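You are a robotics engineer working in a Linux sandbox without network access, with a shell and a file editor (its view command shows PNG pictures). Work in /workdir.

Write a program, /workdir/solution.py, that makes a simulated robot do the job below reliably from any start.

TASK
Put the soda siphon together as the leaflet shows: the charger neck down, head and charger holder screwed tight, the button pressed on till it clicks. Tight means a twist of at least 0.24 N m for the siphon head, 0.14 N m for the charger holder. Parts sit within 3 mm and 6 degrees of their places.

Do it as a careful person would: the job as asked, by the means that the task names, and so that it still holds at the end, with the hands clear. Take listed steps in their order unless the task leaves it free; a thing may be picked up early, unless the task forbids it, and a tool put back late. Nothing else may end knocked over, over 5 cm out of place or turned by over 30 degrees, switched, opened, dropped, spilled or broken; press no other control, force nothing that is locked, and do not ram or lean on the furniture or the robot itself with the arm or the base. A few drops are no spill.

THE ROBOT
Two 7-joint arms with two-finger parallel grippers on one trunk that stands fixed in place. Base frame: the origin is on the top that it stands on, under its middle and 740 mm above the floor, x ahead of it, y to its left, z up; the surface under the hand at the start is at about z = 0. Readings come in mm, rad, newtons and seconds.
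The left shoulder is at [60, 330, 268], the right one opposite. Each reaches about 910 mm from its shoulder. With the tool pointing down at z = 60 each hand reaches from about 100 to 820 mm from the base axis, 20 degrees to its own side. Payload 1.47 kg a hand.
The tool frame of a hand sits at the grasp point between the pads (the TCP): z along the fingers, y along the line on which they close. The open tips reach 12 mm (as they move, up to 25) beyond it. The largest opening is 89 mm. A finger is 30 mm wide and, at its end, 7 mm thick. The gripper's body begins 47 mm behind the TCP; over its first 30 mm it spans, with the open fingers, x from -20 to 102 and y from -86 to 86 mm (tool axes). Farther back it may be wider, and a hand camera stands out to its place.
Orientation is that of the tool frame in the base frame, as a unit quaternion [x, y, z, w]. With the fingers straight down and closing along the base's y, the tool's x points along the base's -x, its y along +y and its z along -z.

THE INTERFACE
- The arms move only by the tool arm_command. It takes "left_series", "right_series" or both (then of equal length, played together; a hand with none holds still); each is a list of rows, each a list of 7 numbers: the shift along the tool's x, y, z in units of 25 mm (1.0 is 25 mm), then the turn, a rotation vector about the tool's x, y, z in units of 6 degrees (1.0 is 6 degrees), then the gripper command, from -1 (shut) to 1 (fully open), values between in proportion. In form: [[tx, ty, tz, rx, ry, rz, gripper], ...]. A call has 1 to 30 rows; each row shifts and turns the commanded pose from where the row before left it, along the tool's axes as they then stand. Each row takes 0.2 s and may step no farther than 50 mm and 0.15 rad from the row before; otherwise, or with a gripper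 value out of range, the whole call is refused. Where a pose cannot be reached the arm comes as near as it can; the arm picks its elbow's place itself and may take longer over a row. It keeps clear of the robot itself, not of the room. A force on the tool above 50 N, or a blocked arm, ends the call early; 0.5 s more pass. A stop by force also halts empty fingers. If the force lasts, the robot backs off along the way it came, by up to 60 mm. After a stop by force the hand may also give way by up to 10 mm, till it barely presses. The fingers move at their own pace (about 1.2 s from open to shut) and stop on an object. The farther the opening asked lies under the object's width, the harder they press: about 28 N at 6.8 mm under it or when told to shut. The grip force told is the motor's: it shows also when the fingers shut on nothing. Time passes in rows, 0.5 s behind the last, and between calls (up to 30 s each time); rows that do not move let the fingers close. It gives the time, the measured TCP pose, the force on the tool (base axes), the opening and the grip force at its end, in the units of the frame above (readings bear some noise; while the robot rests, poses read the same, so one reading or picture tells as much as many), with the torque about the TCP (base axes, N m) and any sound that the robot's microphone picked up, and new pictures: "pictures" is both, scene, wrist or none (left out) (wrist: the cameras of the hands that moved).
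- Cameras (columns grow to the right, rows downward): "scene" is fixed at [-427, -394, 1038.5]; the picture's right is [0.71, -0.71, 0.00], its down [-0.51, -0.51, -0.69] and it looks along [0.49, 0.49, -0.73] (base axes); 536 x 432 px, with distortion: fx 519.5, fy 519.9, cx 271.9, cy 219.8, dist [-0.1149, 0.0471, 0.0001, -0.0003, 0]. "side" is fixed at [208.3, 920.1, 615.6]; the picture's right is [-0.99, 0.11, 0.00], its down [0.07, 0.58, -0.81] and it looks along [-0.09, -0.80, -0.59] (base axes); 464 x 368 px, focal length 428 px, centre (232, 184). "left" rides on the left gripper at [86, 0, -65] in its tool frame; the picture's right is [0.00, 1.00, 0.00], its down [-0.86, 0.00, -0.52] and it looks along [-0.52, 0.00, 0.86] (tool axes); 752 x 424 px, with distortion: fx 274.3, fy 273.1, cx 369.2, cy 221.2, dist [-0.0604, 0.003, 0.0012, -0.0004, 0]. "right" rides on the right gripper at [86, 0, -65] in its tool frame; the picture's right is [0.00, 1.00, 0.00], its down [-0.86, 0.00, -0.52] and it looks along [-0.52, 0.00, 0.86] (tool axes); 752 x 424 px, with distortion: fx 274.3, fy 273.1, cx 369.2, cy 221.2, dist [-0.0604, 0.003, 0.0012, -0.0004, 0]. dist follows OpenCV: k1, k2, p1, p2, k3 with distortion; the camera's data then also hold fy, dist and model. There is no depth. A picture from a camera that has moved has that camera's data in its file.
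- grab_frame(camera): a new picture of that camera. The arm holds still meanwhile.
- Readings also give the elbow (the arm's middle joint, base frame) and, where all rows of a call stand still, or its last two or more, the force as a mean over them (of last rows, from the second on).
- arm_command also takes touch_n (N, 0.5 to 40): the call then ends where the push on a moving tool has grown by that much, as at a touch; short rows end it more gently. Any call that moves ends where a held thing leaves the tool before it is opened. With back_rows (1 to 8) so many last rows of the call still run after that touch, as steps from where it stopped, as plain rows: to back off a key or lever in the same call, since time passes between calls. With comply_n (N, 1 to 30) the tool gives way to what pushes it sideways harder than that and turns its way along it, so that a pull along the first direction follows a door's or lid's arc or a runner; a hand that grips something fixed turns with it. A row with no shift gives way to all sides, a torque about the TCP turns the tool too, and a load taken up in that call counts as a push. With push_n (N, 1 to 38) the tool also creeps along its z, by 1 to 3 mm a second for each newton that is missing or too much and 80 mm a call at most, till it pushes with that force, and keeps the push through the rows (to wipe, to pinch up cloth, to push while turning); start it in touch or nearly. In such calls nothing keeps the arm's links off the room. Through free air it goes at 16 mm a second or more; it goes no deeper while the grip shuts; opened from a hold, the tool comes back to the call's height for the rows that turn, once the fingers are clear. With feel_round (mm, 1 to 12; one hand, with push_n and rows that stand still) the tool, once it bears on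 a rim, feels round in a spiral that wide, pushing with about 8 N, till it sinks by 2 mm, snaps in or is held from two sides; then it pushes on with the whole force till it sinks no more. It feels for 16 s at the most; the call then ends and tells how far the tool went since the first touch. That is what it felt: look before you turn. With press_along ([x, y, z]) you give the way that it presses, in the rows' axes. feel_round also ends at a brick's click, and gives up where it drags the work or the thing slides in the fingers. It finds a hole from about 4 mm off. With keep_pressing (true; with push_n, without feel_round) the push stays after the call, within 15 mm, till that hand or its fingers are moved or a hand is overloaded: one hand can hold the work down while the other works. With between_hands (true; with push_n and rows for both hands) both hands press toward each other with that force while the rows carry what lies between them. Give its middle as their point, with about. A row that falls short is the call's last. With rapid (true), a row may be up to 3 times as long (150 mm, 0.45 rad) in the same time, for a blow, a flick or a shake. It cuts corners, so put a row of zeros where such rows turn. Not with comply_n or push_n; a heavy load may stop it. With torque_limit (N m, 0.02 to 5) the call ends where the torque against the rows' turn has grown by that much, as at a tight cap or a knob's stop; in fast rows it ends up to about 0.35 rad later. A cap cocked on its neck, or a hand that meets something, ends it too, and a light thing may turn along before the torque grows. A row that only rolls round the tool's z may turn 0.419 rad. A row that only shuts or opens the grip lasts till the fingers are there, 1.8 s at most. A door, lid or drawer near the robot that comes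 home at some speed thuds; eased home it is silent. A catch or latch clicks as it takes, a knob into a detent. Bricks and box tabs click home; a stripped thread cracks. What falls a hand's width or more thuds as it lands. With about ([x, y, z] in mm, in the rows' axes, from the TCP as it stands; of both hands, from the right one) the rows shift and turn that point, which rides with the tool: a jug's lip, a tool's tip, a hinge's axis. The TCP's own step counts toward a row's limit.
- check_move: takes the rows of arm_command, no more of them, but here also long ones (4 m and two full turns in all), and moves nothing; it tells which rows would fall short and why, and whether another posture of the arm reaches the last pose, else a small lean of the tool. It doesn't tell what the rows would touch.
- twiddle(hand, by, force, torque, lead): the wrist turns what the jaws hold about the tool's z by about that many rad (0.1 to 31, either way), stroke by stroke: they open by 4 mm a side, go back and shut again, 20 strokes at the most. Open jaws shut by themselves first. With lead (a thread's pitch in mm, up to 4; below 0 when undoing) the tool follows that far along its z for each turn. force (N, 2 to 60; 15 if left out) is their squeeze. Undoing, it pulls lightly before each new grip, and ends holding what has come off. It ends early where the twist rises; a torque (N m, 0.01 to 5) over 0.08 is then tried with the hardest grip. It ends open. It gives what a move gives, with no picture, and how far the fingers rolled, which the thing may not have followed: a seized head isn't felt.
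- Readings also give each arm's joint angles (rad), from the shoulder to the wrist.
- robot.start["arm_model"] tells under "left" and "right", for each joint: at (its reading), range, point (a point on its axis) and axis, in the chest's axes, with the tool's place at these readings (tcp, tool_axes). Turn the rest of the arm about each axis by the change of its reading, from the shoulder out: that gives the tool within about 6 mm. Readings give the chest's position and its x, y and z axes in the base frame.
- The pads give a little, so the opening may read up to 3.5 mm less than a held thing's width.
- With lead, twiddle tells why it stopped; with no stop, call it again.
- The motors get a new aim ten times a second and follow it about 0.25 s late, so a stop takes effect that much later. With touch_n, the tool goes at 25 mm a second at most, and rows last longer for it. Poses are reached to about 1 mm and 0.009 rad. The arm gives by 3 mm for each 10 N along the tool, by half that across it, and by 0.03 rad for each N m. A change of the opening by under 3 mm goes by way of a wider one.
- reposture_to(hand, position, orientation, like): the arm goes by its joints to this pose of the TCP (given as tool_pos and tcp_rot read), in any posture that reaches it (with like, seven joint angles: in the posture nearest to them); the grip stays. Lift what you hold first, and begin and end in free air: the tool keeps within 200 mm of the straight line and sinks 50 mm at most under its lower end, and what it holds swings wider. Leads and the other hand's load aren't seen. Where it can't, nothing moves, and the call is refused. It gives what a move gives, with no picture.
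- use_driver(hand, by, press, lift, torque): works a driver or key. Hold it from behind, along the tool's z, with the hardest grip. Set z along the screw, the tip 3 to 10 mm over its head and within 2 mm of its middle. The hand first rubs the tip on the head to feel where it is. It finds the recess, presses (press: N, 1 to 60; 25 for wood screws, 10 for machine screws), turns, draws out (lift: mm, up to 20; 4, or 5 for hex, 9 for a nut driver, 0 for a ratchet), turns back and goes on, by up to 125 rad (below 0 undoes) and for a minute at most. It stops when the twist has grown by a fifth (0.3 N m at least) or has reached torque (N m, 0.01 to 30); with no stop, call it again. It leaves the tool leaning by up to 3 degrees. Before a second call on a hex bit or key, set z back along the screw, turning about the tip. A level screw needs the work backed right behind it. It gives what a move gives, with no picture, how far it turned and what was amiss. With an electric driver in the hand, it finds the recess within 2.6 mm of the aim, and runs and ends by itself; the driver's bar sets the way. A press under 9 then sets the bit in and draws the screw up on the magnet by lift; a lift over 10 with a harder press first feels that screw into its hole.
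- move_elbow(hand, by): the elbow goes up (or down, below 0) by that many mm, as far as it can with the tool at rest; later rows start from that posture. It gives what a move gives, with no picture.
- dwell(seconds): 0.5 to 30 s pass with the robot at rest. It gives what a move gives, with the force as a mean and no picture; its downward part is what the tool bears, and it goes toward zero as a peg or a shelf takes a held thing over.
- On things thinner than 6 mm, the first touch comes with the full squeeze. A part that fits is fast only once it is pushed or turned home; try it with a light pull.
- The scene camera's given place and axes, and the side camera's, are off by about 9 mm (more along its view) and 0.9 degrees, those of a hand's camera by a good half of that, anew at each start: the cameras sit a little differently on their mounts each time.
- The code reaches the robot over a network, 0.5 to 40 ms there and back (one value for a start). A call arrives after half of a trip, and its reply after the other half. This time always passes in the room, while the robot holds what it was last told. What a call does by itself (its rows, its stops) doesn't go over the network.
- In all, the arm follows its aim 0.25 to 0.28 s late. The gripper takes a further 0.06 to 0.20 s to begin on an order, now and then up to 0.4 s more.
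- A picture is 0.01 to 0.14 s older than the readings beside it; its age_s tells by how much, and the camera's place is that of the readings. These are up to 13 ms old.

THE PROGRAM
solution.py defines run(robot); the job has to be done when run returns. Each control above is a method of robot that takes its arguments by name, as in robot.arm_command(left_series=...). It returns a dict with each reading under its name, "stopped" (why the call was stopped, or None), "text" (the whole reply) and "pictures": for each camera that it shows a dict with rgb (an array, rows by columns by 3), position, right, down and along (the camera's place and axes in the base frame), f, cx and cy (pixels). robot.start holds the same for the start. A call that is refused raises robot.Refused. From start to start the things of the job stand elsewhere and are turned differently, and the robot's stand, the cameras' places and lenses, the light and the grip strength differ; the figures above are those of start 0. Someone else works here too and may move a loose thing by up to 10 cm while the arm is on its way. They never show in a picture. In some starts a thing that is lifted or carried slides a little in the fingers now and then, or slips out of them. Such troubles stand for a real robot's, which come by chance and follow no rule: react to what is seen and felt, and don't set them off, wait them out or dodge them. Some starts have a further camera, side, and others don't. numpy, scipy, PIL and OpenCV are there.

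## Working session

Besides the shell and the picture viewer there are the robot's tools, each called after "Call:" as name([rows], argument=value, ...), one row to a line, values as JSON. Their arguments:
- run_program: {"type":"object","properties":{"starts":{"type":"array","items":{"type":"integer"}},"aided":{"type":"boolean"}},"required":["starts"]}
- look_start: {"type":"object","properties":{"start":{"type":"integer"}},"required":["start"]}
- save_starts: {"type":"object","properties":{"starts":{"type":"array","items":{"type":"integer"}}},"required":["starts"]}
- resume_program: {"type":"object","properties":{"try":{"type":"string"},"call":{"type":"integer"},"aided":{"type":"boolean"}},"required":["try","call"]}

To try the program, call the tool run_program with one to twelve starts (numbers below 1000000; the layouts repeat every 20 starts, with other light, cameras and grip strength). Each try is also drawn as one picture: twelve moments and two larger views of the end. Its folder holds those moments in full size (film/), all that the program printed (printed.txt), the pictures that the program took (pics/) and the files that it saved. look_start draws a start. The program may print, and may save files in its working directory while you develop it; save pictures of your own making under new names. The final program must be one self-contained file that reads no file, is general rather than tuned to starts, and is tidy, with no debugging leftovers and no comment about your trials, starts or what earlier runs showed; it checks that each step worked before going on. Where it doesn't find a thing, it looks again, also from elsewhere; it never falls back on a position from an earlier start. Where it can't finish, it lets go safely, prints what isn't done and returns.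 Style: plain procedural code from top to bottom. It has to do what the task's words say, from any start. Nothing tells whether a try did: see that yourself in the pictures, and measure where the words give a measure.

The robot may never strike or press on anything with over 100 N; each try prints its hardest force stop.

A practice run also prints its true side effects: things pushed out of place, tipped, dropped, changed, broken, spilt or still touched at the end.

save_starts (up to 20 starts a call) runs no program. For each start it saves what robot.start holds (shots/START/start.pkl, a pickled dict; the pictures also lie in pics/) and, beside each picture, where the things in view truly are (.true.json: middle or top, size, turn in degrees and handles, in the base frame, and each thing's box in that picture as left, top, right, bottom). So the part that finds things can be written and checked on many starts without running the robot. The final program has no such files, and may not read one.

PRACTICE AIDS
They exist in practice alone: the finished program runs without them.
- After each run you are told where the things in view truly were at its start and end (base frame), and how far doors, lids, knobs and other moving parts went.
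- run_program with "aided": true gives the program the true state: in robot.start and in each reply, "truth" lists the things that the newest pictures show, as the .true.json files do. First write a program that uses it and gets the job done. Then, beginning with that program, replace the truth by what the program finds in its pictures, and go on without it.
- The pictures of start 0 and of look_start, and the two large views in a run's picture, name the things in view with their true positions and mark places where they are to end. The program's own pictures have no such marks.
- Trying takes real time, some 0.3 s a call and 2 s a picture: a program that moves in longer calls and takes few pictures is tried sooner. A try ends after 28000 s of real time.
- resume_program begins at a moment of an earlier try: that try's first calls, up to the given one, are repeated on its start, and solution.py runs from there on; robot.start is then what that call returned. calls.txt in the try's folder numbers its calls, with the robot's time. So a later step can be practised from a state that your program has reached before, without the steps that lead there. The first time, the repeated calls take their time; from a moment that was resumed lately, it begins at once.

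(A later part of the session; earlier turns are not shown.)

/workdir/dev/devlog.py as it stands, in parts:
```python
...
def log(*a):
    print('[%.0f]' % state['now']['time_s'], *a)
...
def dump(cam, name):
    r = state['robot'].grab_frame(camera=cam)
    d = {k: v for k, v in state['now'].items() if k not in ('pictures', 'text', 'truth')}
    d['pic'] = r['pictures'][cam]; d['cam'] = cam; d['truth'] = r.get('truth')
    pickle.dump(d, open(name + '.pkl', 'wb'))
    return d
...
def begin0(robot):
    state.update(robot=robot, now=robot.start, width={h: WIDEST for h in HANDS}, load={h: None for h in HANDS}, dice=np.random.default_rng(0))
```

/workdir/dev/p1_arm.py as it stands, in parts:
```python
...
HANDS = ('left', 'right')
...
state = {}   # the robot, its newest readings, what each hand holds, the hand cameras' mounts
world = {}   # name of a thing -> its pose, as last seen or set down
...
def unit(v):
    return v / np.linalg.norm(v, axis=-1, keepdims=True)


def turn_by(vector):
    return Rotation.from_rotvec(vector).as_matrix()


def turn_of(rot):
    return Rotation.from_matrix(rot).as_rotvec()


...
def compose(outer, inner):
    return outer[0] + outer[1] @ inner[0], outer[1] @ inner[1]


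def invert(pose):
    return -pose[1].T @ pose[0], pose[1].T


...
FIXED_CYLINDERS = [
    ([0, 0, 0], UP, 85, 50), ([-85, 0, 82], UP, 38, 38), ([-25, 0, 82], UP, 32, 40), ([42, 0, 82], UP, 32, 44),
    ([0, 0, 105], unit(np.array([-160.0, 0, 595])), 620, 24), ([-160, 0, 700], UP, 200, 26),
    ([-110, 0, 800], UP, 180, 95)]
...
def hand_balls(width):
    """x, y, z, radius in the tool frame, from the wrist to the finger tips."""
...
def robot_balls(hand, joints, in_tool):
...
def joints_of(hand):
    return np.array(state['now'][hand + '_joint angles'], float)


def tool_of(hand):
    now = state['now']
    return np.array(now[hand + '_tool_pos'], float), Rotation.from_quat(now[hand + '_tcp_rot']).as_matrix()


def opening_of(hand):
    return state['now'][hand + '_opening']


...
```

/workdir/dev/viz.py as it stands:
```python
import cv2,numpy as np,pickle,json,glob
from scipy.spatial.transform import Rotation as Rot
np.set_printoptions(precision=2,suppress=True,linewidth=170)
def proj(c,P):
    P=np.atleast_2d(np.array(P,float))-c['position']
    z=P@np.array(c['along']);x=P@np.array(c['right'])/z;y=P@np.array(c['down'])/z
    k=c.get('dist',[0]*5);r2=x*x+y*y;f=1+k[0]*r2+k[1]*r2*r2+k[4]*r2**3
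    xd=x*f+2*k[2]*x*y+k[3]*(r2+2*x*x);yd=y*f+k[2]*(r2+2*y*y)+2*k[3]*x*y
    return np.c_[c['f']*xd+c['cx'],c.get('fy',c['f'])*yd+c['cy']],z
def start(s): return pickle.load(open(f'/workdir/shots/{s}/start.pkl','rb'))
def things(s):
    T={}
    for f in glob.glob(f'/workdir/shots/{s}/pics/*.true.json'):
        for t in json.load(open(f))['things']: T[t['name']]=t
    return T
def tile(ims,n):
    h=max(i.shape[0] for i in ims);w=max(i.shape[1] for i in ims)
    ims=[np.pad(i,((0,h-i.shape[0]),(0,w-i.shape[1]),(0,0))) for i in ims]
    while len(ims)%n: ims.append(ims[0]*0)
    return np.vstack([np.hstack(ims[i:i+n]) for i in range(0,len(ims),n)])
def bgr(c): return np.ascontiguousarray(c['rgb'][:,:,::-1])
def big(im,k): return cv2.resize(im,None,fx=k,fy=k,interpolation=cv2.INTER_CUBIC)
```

View /workdir/v/a.png

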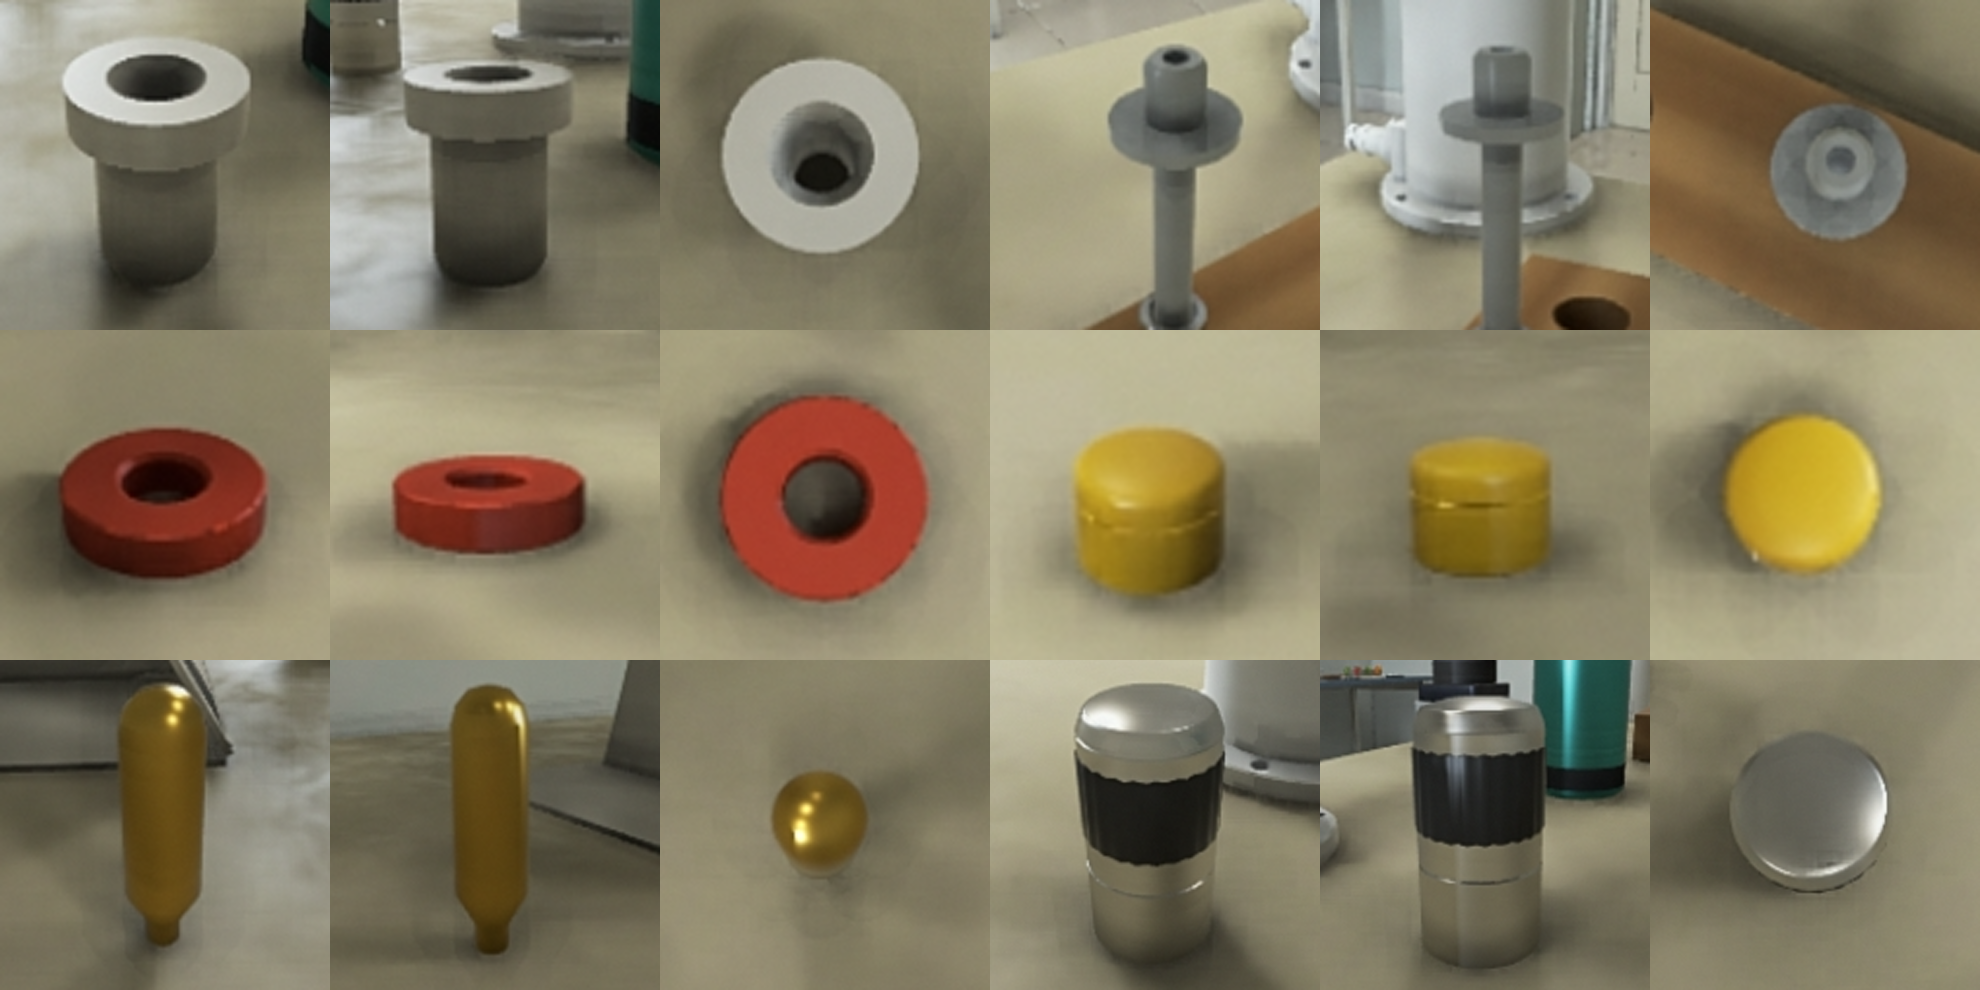

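```bash
cd /workdir; cat > dev/p2_camera.py <<'E'


# ---------------------------------------------------------------- cameras

def make_view(name, picture):
    """A picture with its camera's data. The true place of a camera is its told one times its mount."""
    told = (np.array(picture['position'], float),
            Rotation.from_matrix(np.array([picture['right'], picture['down'], picture['along']]).T).as_matrix())
    lens = np.array([[picture['f'], 0, picture['cx']], [0, picture.get('fy', picture['f']), picture['cy']], [0, 0, 1]])
    view = {'name': name, 'rgb': np.asarray(picture['rgb'], np.uint8), 'told': told, 'lens': lens,
            'dist': np.array(picture.get('dist', np.zeros(5)), float),
            'joints': {hand: joints_of(hand) for hand in HANDS}, 'openings': {hand: opening_of(hand) for hand in HANDS}}
    if name in HANDS:
        view['tool'] = tool_of(name)
    return view


def take_view(name):
    view = make_view(name, state['robot'].grab_frame(camera=name)['pictures'][name])
    keep_view(view)  #DEV
    return view


def camera_of(view):
    mount = state['mount'].get(view['name'])
    return view['told'] if mount is None else compose(view['told'], mount)


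def project(view, points):
    """Pixels of points, and which of them lie in the picture."""
    place, rot = camera_of(view)
    local = (points - place) @ rot
    depth = np.maximum(local[..., 2], 1e-3)
    x, y = np.clip(local[..., 0] / depth, -3, 3), np.clip(local[..., 1] / depth, -3, 3)
    k1, k2, p1, p2, k3 = view['dist']
    r2 = x * x + y * y
    swell = 1 + r2 * (k1 + r2 * (k2 + r2 * k3))
    lens = view['lens']
    u = lens[0, 0] * (x * swell + 2 * p1 * x * y + p2 * (r2 + 2 * x * x)) + lens[0, 2]
    v = lens[1, 1] * (y * swell + p1 * (r2 + 2 * y * y) + 2 * p2 * x * y) + lens[1, 2]
    rows, columns = view['rgb'].shape[:2]
    inside = (local[..., 2] > 5) & (r2 < 3.5) & (u > 1) & (u < columns - 2) & (v > 1) & (v < rows - 2)
    return np.stack([u, v], -1), inside


def lens_rays(view, pixels):
    """Directions of pixels in the camera's own axes."""
    flat = cv2.undistortPointsIter(np.array(pixels, float).reshape(-1, 1, 2), view['lens'], view['dist'], None, None,
                                   (cv2.TERM_CRITERIA_COUNT, 20, 0)).reshape(-1, 2)
    return unit(np.column_stack([flat, np.ones(len(flat))]))


def on_level(view, pixels, height):
    """Where the pixels' rays meet a level plane."""
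    place, rot = camera_of(view)
    rays = lens_rays(view, pixels) @ rot.T
    return place + rays * ((height - place[2]) / np.minimum(rays[:, 2], -1e-3))[:, None]


def sample(image, pixels):
    """Values of an image between its pixels."""
    flat = pixels.reshape(-1, 2).astype(np.float32)
    grid = np.pad(flat, ((0, -len(flat) % 1024), (0, 0))).reshape(-1, 1024, 2)
    values = cv2.remap(image, grid, None, cv2.INTER_LINEAR, borderMode=cv2.BORDER_REPLICATE)
    return values.reshape(-1, *image.shape[2:])[:len(flat)].reshape(*pixels.shape[:-1], *image.shape[2:])


# ---------------------------------------------------------------- finding how the hand cameras really sit

def features_of(view):
    if 'features' not in view:
        grey = cv2.cvtColor(view['rgb'], cv2.COLOR_RGB2GRAY)
        finder = cv2.SIFT_create(1500, contrastThreshold=0.02, enable_precise_upscale=True)
        spots, marks = finder.detectAndCompute(grey, (~robot_mask(view)).astype(np.uint8))
        if len(spots) < 2:
            view['features'] = np.zeros((0, 3)), None
        else:
            view['features'] = lens_rays(view, [spot.pt for spot in spots]), np.sqrt(marks / marks.sum(1, keepdims=True))
    return view['features']


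def matched_rays(views):
    """Pairs of rays to the same spot: for each, the indices of both views and both rays."""
    pairs = []
    for i, first in enumerate(views):
        for j, second in enumerate(views[:i]):
            (rays_a, marks_a), (rays_b, marks_b) = features_of(first), features_of(second)
            if marks_a is None or marks_b is None or np.linalg.norm(first['told'][0] - second['told'][0]) < 40:
                continue
            unlike = np.sqrt(np.maximum(2 - 2 * marks_a @ marks_b.T, 0))
            best, ranked = unlike.argmin(1), np.partition(unlike, 1, axis=1)
            good = (ranked[:, 0] < 0.8 * ranked[:, 1]) & (unlike.argmin(0)[best] == np.arange(len(best)))
            pairs += [[i, j, *rays_a[k], *rays_b[best[k]]] for k in np.flatnonzero(good)]
    return np.array(pairs).reshape(-1, 8)


def meet_rays(views, pairs):
    """Where paired rays come nearest, by how many pixels they miss, and whether they cross well."""
    cameras = [camera_of(view) for view in views]
    places, rots = np.array([c[0] for c in cameras]), np.array([c[1] for c in cameras])
    i, j = pairs[:, 0].astype(int), pairs[:, 1].astype(int)
    a, b = np.einsum('nij,nj->ni', rots[i], pairs[:, 2:5]), np.einsum('nij,nj->ni', rots[j], pairs[:, 5:8])
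    base, normal = places[j] - places[i], np.cross(a, b)
    sine = np.linalg.norm(normal, axis=1) + 1e-9
    far_a = (np.cross(base, b) * normal).sum(1) / sine ** 2
    far_b = (np.cross(base, a) * normal).sum(1) / sine ** 2
    miss = 274 * (base * normal).sum(1) / sine / np.hypot(far_a, far_b)
    sound = (np.minimum(far_a, far_b) > 60) & (np.maximum(far_a, far_b) < 2000) & (sine > 0.06)
    return (places[i] + a * far_a[:, None] + places[j] + b * far_b[:, None]) / 2, miss, sound


def calibrate(views):
    """Fit both hand cameras' mounts so that rays to the same spots meet. Returns those spots."""
    pairs = matched_rays(views)
    doubt = np.tile([6.0] * 3 + [0.012] * 3, 2)

    def misses(values, chosen):
        for hand, six in zip(HANDS, (values * doubt).reshape(2, 6)):
            state['mount'][hand] = six[:3], turn_by(six[3:])
        return np.concatenate([meet_rays(views, chosen)[1], 0.3 * values])

    values = np.zeros(12)
    for gate, scale in ((20, 4.0), (6, 1.0), (2, 0.4), (1.2, 0.3)):
        misses(values, pairs)
        _, miss, sound = meet_rays(views, pairs)
        chosen = pairs[sound & (np.abs(miss) < gate)]
        fit = least_squares(misses, values, args=(chosen,), loss='cauchy', f_scale=scale)
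        values = fit.x
    misses(values, chosen)
    spread = 0.35 * np.sqrt(np.diag(np.linalg.inv(fit.jac.T @ fit.jac))) * doubt
    state['mount doubt'] = dict(zip(HANDS, spread.reshape(2, 6)[:, :3].max(1)))
    log('calibration', len(pairs), len(chosen), 'median miss', np.median(np.abs(fit.fun)), values * doubt * np.tile([1] * 3 + [57.3] * 3, 2), spread * np.tile([1] * 3 + [57.3] * 3, 2))  #DEV
    return meet_rays(views, chosen)[0]


def robot_mask(view):
    """Where the robot itself may hide the table in a picture."""
    if 'robot mask' not in view:
        place, rot = camera_of(view)
        balls = [[*(np.array(foot) + axis * z), radius * 1.08] for foot, axis, height, radius in FIXED_CYLINDERS if height > 60
                 for z in np.linspace(min(0.7 * radius, height / 2), height - 0.4 * radius, 2 + int(2 * height / radius))]
        for hand in HANDS:
            in_tool = hand_balls(view['openings'][hand])
            if hand == view['name']:
                in_tool = in_tool[in_tool[:, 2] > -65] + [0, 0, 0, 2.0 if hand in state['mount'] else 6.0]
                balls += [[*(view['tool'][0] + view['tool'][1] @ ball[:3]), ball[3]] for ball in in_tool]
                in_tool = in_tool[:0]
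            centres, radii = robot_balls(hand, view['joints'][hand][None], in_tool)
            balls += np.column_stack([centres[0], radii])[:16 if hand == view['name'] else None].tolist()
        balls = np.array(balls)
        rows, columns = view['rgb'].shape[:2]
        grid = np.mgrid[1:rows:3, 1:columns:3][::-1].transpose(1, 2, 0)
        offsets = balls[:, :3] - place
        along = (lens_rays(view, grid.reshape(-1, 2)) @ rot.T).astype(np.float32) @ offsets.T.astype(np.float32)
        hit = (along > np.sqrt(np.maximum((offsets ** 2).sum(1) - balls[:, 3] ** 2, 1))).any(1)
        view['robot mask'] = cv2.resize(hit.reshape(grid.shape[:2]).astype(np.uint8), (columns, rows)) > 0
    return view['robot mask']
E
cat >> dev/devlog.py <<'E'
def keep_view(view):
    state['nview'] = state.get('nview', 0) + 1
    if state.get('save', True):
        pickle.dump({k: v for k, v in view.items()} | {'n': state['nview'], 't': state['now']['time_s'], 'mounts': dict(state['mount']), 'world': dict(world), 'load': dict(state['load']), 'tag': state.get('tag')}, open('view%03d.pkl' % state['nview'], 'wb'))
E
sed -i 's/dice=np.random.default_rng(0))/dice=np.random.default_rng(0), mount={})/' dev/devlog.py
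cat > dev/off.py <<'E'
import sys,glob,os,pickle,json
sys.path.insert(0,'/workdir/dev')
import viz
from viz import tile,big
_src=''.join(open(f).read() for f in sorted(glob.glob('/workdir/dev/p[0-9]*.py')))+open('/workdir/dev/devlog.py').read()
open('/tmp/all_src.py','w').write(_src)
exec(compile(_src,'/tmp/all_src.py','exec'))
def fresh(st):
    class R: start=st
    state.clear();world.clear();begin0(R)
def old_view(f):
    d=pickle.load(open(f,'rb'));state['now']=d;v=make_view(d['cam'],d['pic']);v['file']=os.path.basename(f);return v
def bgr(v): return np.ascontiguousarray(v['rgb'][:,:,::-1])
E
cat > /tmp/g.py <<'E'
exec(open('dev/off.py').read())
for s in (7,6):
    fresh(viz.start(s))
    V=[old_view(f) for f in sorted(glob.glob(f'runs/004_start{s}/sv_*.pkl'))]
    C=[old_view(f) for f in sorted(glob.glob(f'runs/004_start{s}/cu_*.pkl'))]
    for h in HANDS:
        M=[compose(invert(v['tool']),v['told']) for v in V+C if v['name']==h]
        P=np.array([m[0] for m in M]);A=np.degrees([turn_of(m[1]@M[0][1].T) for m in M])
        print(h,len(M),P.mean(0),P.std(0),A.std(0))
    t=time.time();calibrate(V);print(time.time()-t)
    calibrate(V+C);calibrate(C)
    for v in V+C: v['told']=compose(v['tool'],(np.array([86,0,-65.]),np.array([[0,1,0],[-0.856,0,-0.517],[-0.517,0,0.856]]).T))
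    calibrate(V+C)
    if s==7:
        ims=[]
        for v in V[:8]+V[12:13]:
            im=bgr(v);im[robot_mask(v)]//=2;ims.append(im[::2,::2])
        cv2.imwrite('v/a.png',tile(ims,3))
E
python3 /tmp/g.py
```

```text
left 18 [ 86.36   0.01 -64.52] [0.22 0.29 0.18] [0.05 0.04 0.04]
right 29 [ 86.25  -0.11 -65.17] [0.42 0.43 0.3 ] [0.06 0.05 0.05]
[123] calibration 4246 2012 median miss 0.18980568378861692 [ 5.09  3.34 -7.51 -0.17 -0.01  0.13 -0.81  2.05 -2.93  0.1   0.1   0.66] [0.29 0.37 0.27 0.03 0.02 0.01 0.1  0.15 0.15 0.02 0.01 0.01]
3.3292548656463623
[123] calibration 16564 4309 median miss 0.24667231948237955 [ 5.01  3.38 -6.4  -0.13 -0.02  0.17 -1.05  1.54 -2.03  0.1   0.12  0.65] [0.09 0.12 0.08 0.01 0.01 0.01 0.07 0.08 0.07 0.01 0.01 0.01]
[123] calibration 6219 1167 median miss 0.2975702197340867 [ 5.1   3.76 -6.54 -0.02 -0.03  0.2  -0.91  1.83 -1.97  0.23  0.06  0.61] [0.15 0.17 0.12 0.03 0.02 0.02 0.14 0.15 0.09 0.03 0.02 0.02]
[123] calibration 16564 4316 median miss 0.287103693544298 [ 5.02  2.98 -6.57 -0.11  0.04  0.13 -0.82  1.55 -2.39  0.13  0.13  0.55] [0.1  0.12 0.09 0.01 0.01 0.01 0.08 0.1  0.09 0.01 0.01 0.01]
left 27 [ 86.3    0.03 -64.59] [0.24 0.26 0.27] [0.05 0.05 0.04]
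right 14 [ 86.17  -0.   -64.77] [0.54 0.44 0.3 ] [0.05 0.06 0.05]
[131] calibration 2895 1617 median miss 0.1723466880865125 [ -1.29  -3.    -1.72   0.03  -0.31   0.18  -1.39   1.04 -12.29  -0.01   0.08  -0.17] [0.1  0.17 0.16 0.02 0.01 0.01 0.28 0.47 0.31 0.05 0.03 0.02]
2.91090989112854
[131] calibration 12177 3181 median miss 0.21872483468639278 [ -1.39  -3.45  -1.39   0.01  -0.3    0.16  -1.74   2.2  -12.25   0.13   0.12  -0.16] [0.06 0.1  0.1  0.01 0.01 0.01 0.11 0.12 0.13 0.02 0.02 0.02]
[131] calibration 4777 669 median miss 0.2572105354684704 [ -1.53  -3.88  -0.95  -0.03  -0.28   0.15  -1.42   2.52 -12.04   0.24   0.06  -0.08] [0.13 0.17 0.18 0.03 0.02 0.02 0.19 0.21 0.21 0.05 0.04 0.03]
[131] calibration 12177 3171 median miss 0.25769874792206227 [ -1.83  -3.93  -1.83  -0.06  -0.29   0.19  -1.46   1.88 -13.01   0.08   0.06  -0.11] [0.07 0.11 0.1  0.01 0.01 0.01 0.1  0.13 0.13 0.02 0.01 0.02]
```

View /workdir/v/a.png

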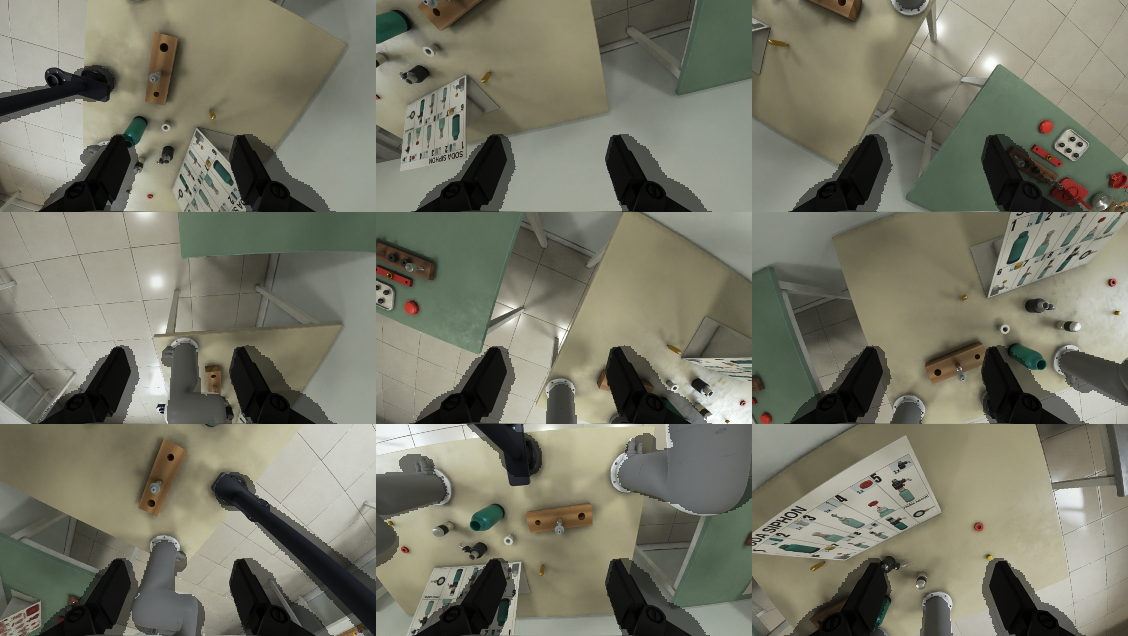

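```bash
cd /workdir; cat > /tmp/g.py <<'E'
exec(open('dev/off.py').read())
for s in (7,6):
    fresh(viz.start(s))
    V=[old_view(f) for f in sorted(glob.glob(f'runs/004_start{s}/sv_*.pkl'))]
    C=[old_view(f) for f in sorted(glob.glob(f'runs/004_start{s}/cu_*.pkl'))]
    for name,A in (('V',V),('C',C),('all',V+C)):
        calibrate(A)
        pairs=matched_rays(A);_,miss,sound=meet_rays(A,pairs);P=pairs[sound&(abs(miss)<2)]
        hi=np.array([HANDS.index(v['name']) for v in A])
        def f(x,npose=False):
            Q=P.copy()
            for k,h in enumerate(HANDS): state['mount'][h]=x[6*k:6*k+3],turn_by(x[6*k+3:6*k+6]/100)
            for col,o in((0,2),(1,5)):
                L=x[12:20].reshape(2,4)[hi[P[:,col].astype(int)]]
                xy=P[:,o:o+2]/P[:,o+2:o+3];r2=(xy**2).sum(1,keepdims=True)
                xy=(xy+L[:,1:3]/274)*(1+L[:,:1]/100+L[:,3:]/100*r2)
                Q[:,o:o+3]=unit(np.c_[xy,np.ones(len(xy))])
            return meet_rays(A,Q)[1]
        x0=np.concatenate([np.r_[state['mount'][h][0],100*turn_of(state['mount'][h][1])] for h in HANDS]+[np.zeros(8)])
        r=least_squares(f,x0,loss='cauchy',f_scale=0.3)
        print('   ',s,name,np.median(abs(f(x0))),np.median(abs(r.fun)),r.x)
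E
python3 /tmp/g.py | grep -v calibration
```

```text
    7 V 0.20509421910547043 0.1807651542564078 [ 5.02  2.56 -7.66 -0.25 -0.09  0.23 -1.3   1.48 -1.85  0.36  0.08  1.13 -0.03  0.27  0.58 -0.05  0.14  0.77  0.93  0.12]
    7 C 0.3441315099096787 0.32100309653734926 [ 4.78  3.75 -6.34 -0.24 -0.19  0.39 -1.04  1.65 -1.47  0.7   0.21  1.1   0.25  0.99 -0.83 -0.01  0.18 -0.2   1.16  0.14]
    7 all 0.27594431386698604 0.2553881078733941 [ 4.86  3.36 -6.48 -0.19 -0.12  0.29 -1.22  1.27 -1.78  0.39  0.09  1.13  0.09  0.53  0.13 -0.03  0.05  0.62  0.96  0.1 ]
    6 V 0.1877962076811361 0.18472754425942206 [ -1.62  -3.23  -2.54   0.04  -0.56   0.31  -1.89   1.07 -12.99  -0.02   0.12  -0.29  -0.23   0.32   0.14   0.01  -0.18   0.39   0.     0.04]
    6 C 0.2867342852754613 0.2755275512963485 [ -1.73  -3.88  -0.71   0.15  -0.52   0.3   -1.25   2.6  -12.44   0.32   0.24  -0.17   0.32   0.39   0.45  -0.05   0.05  -0.81  -0.52  -0.09]
    6 all 0.23976374522889307 0.23208699167074995 [ -1.6   -3.76  -1.15   0.18  -0.53   0.28  -1.73   2.15 -12.52   0.3    0.24  -0.27   0.1    0.25   0.83   0.02   0.02  -0.12   0.32  -0.07]
```

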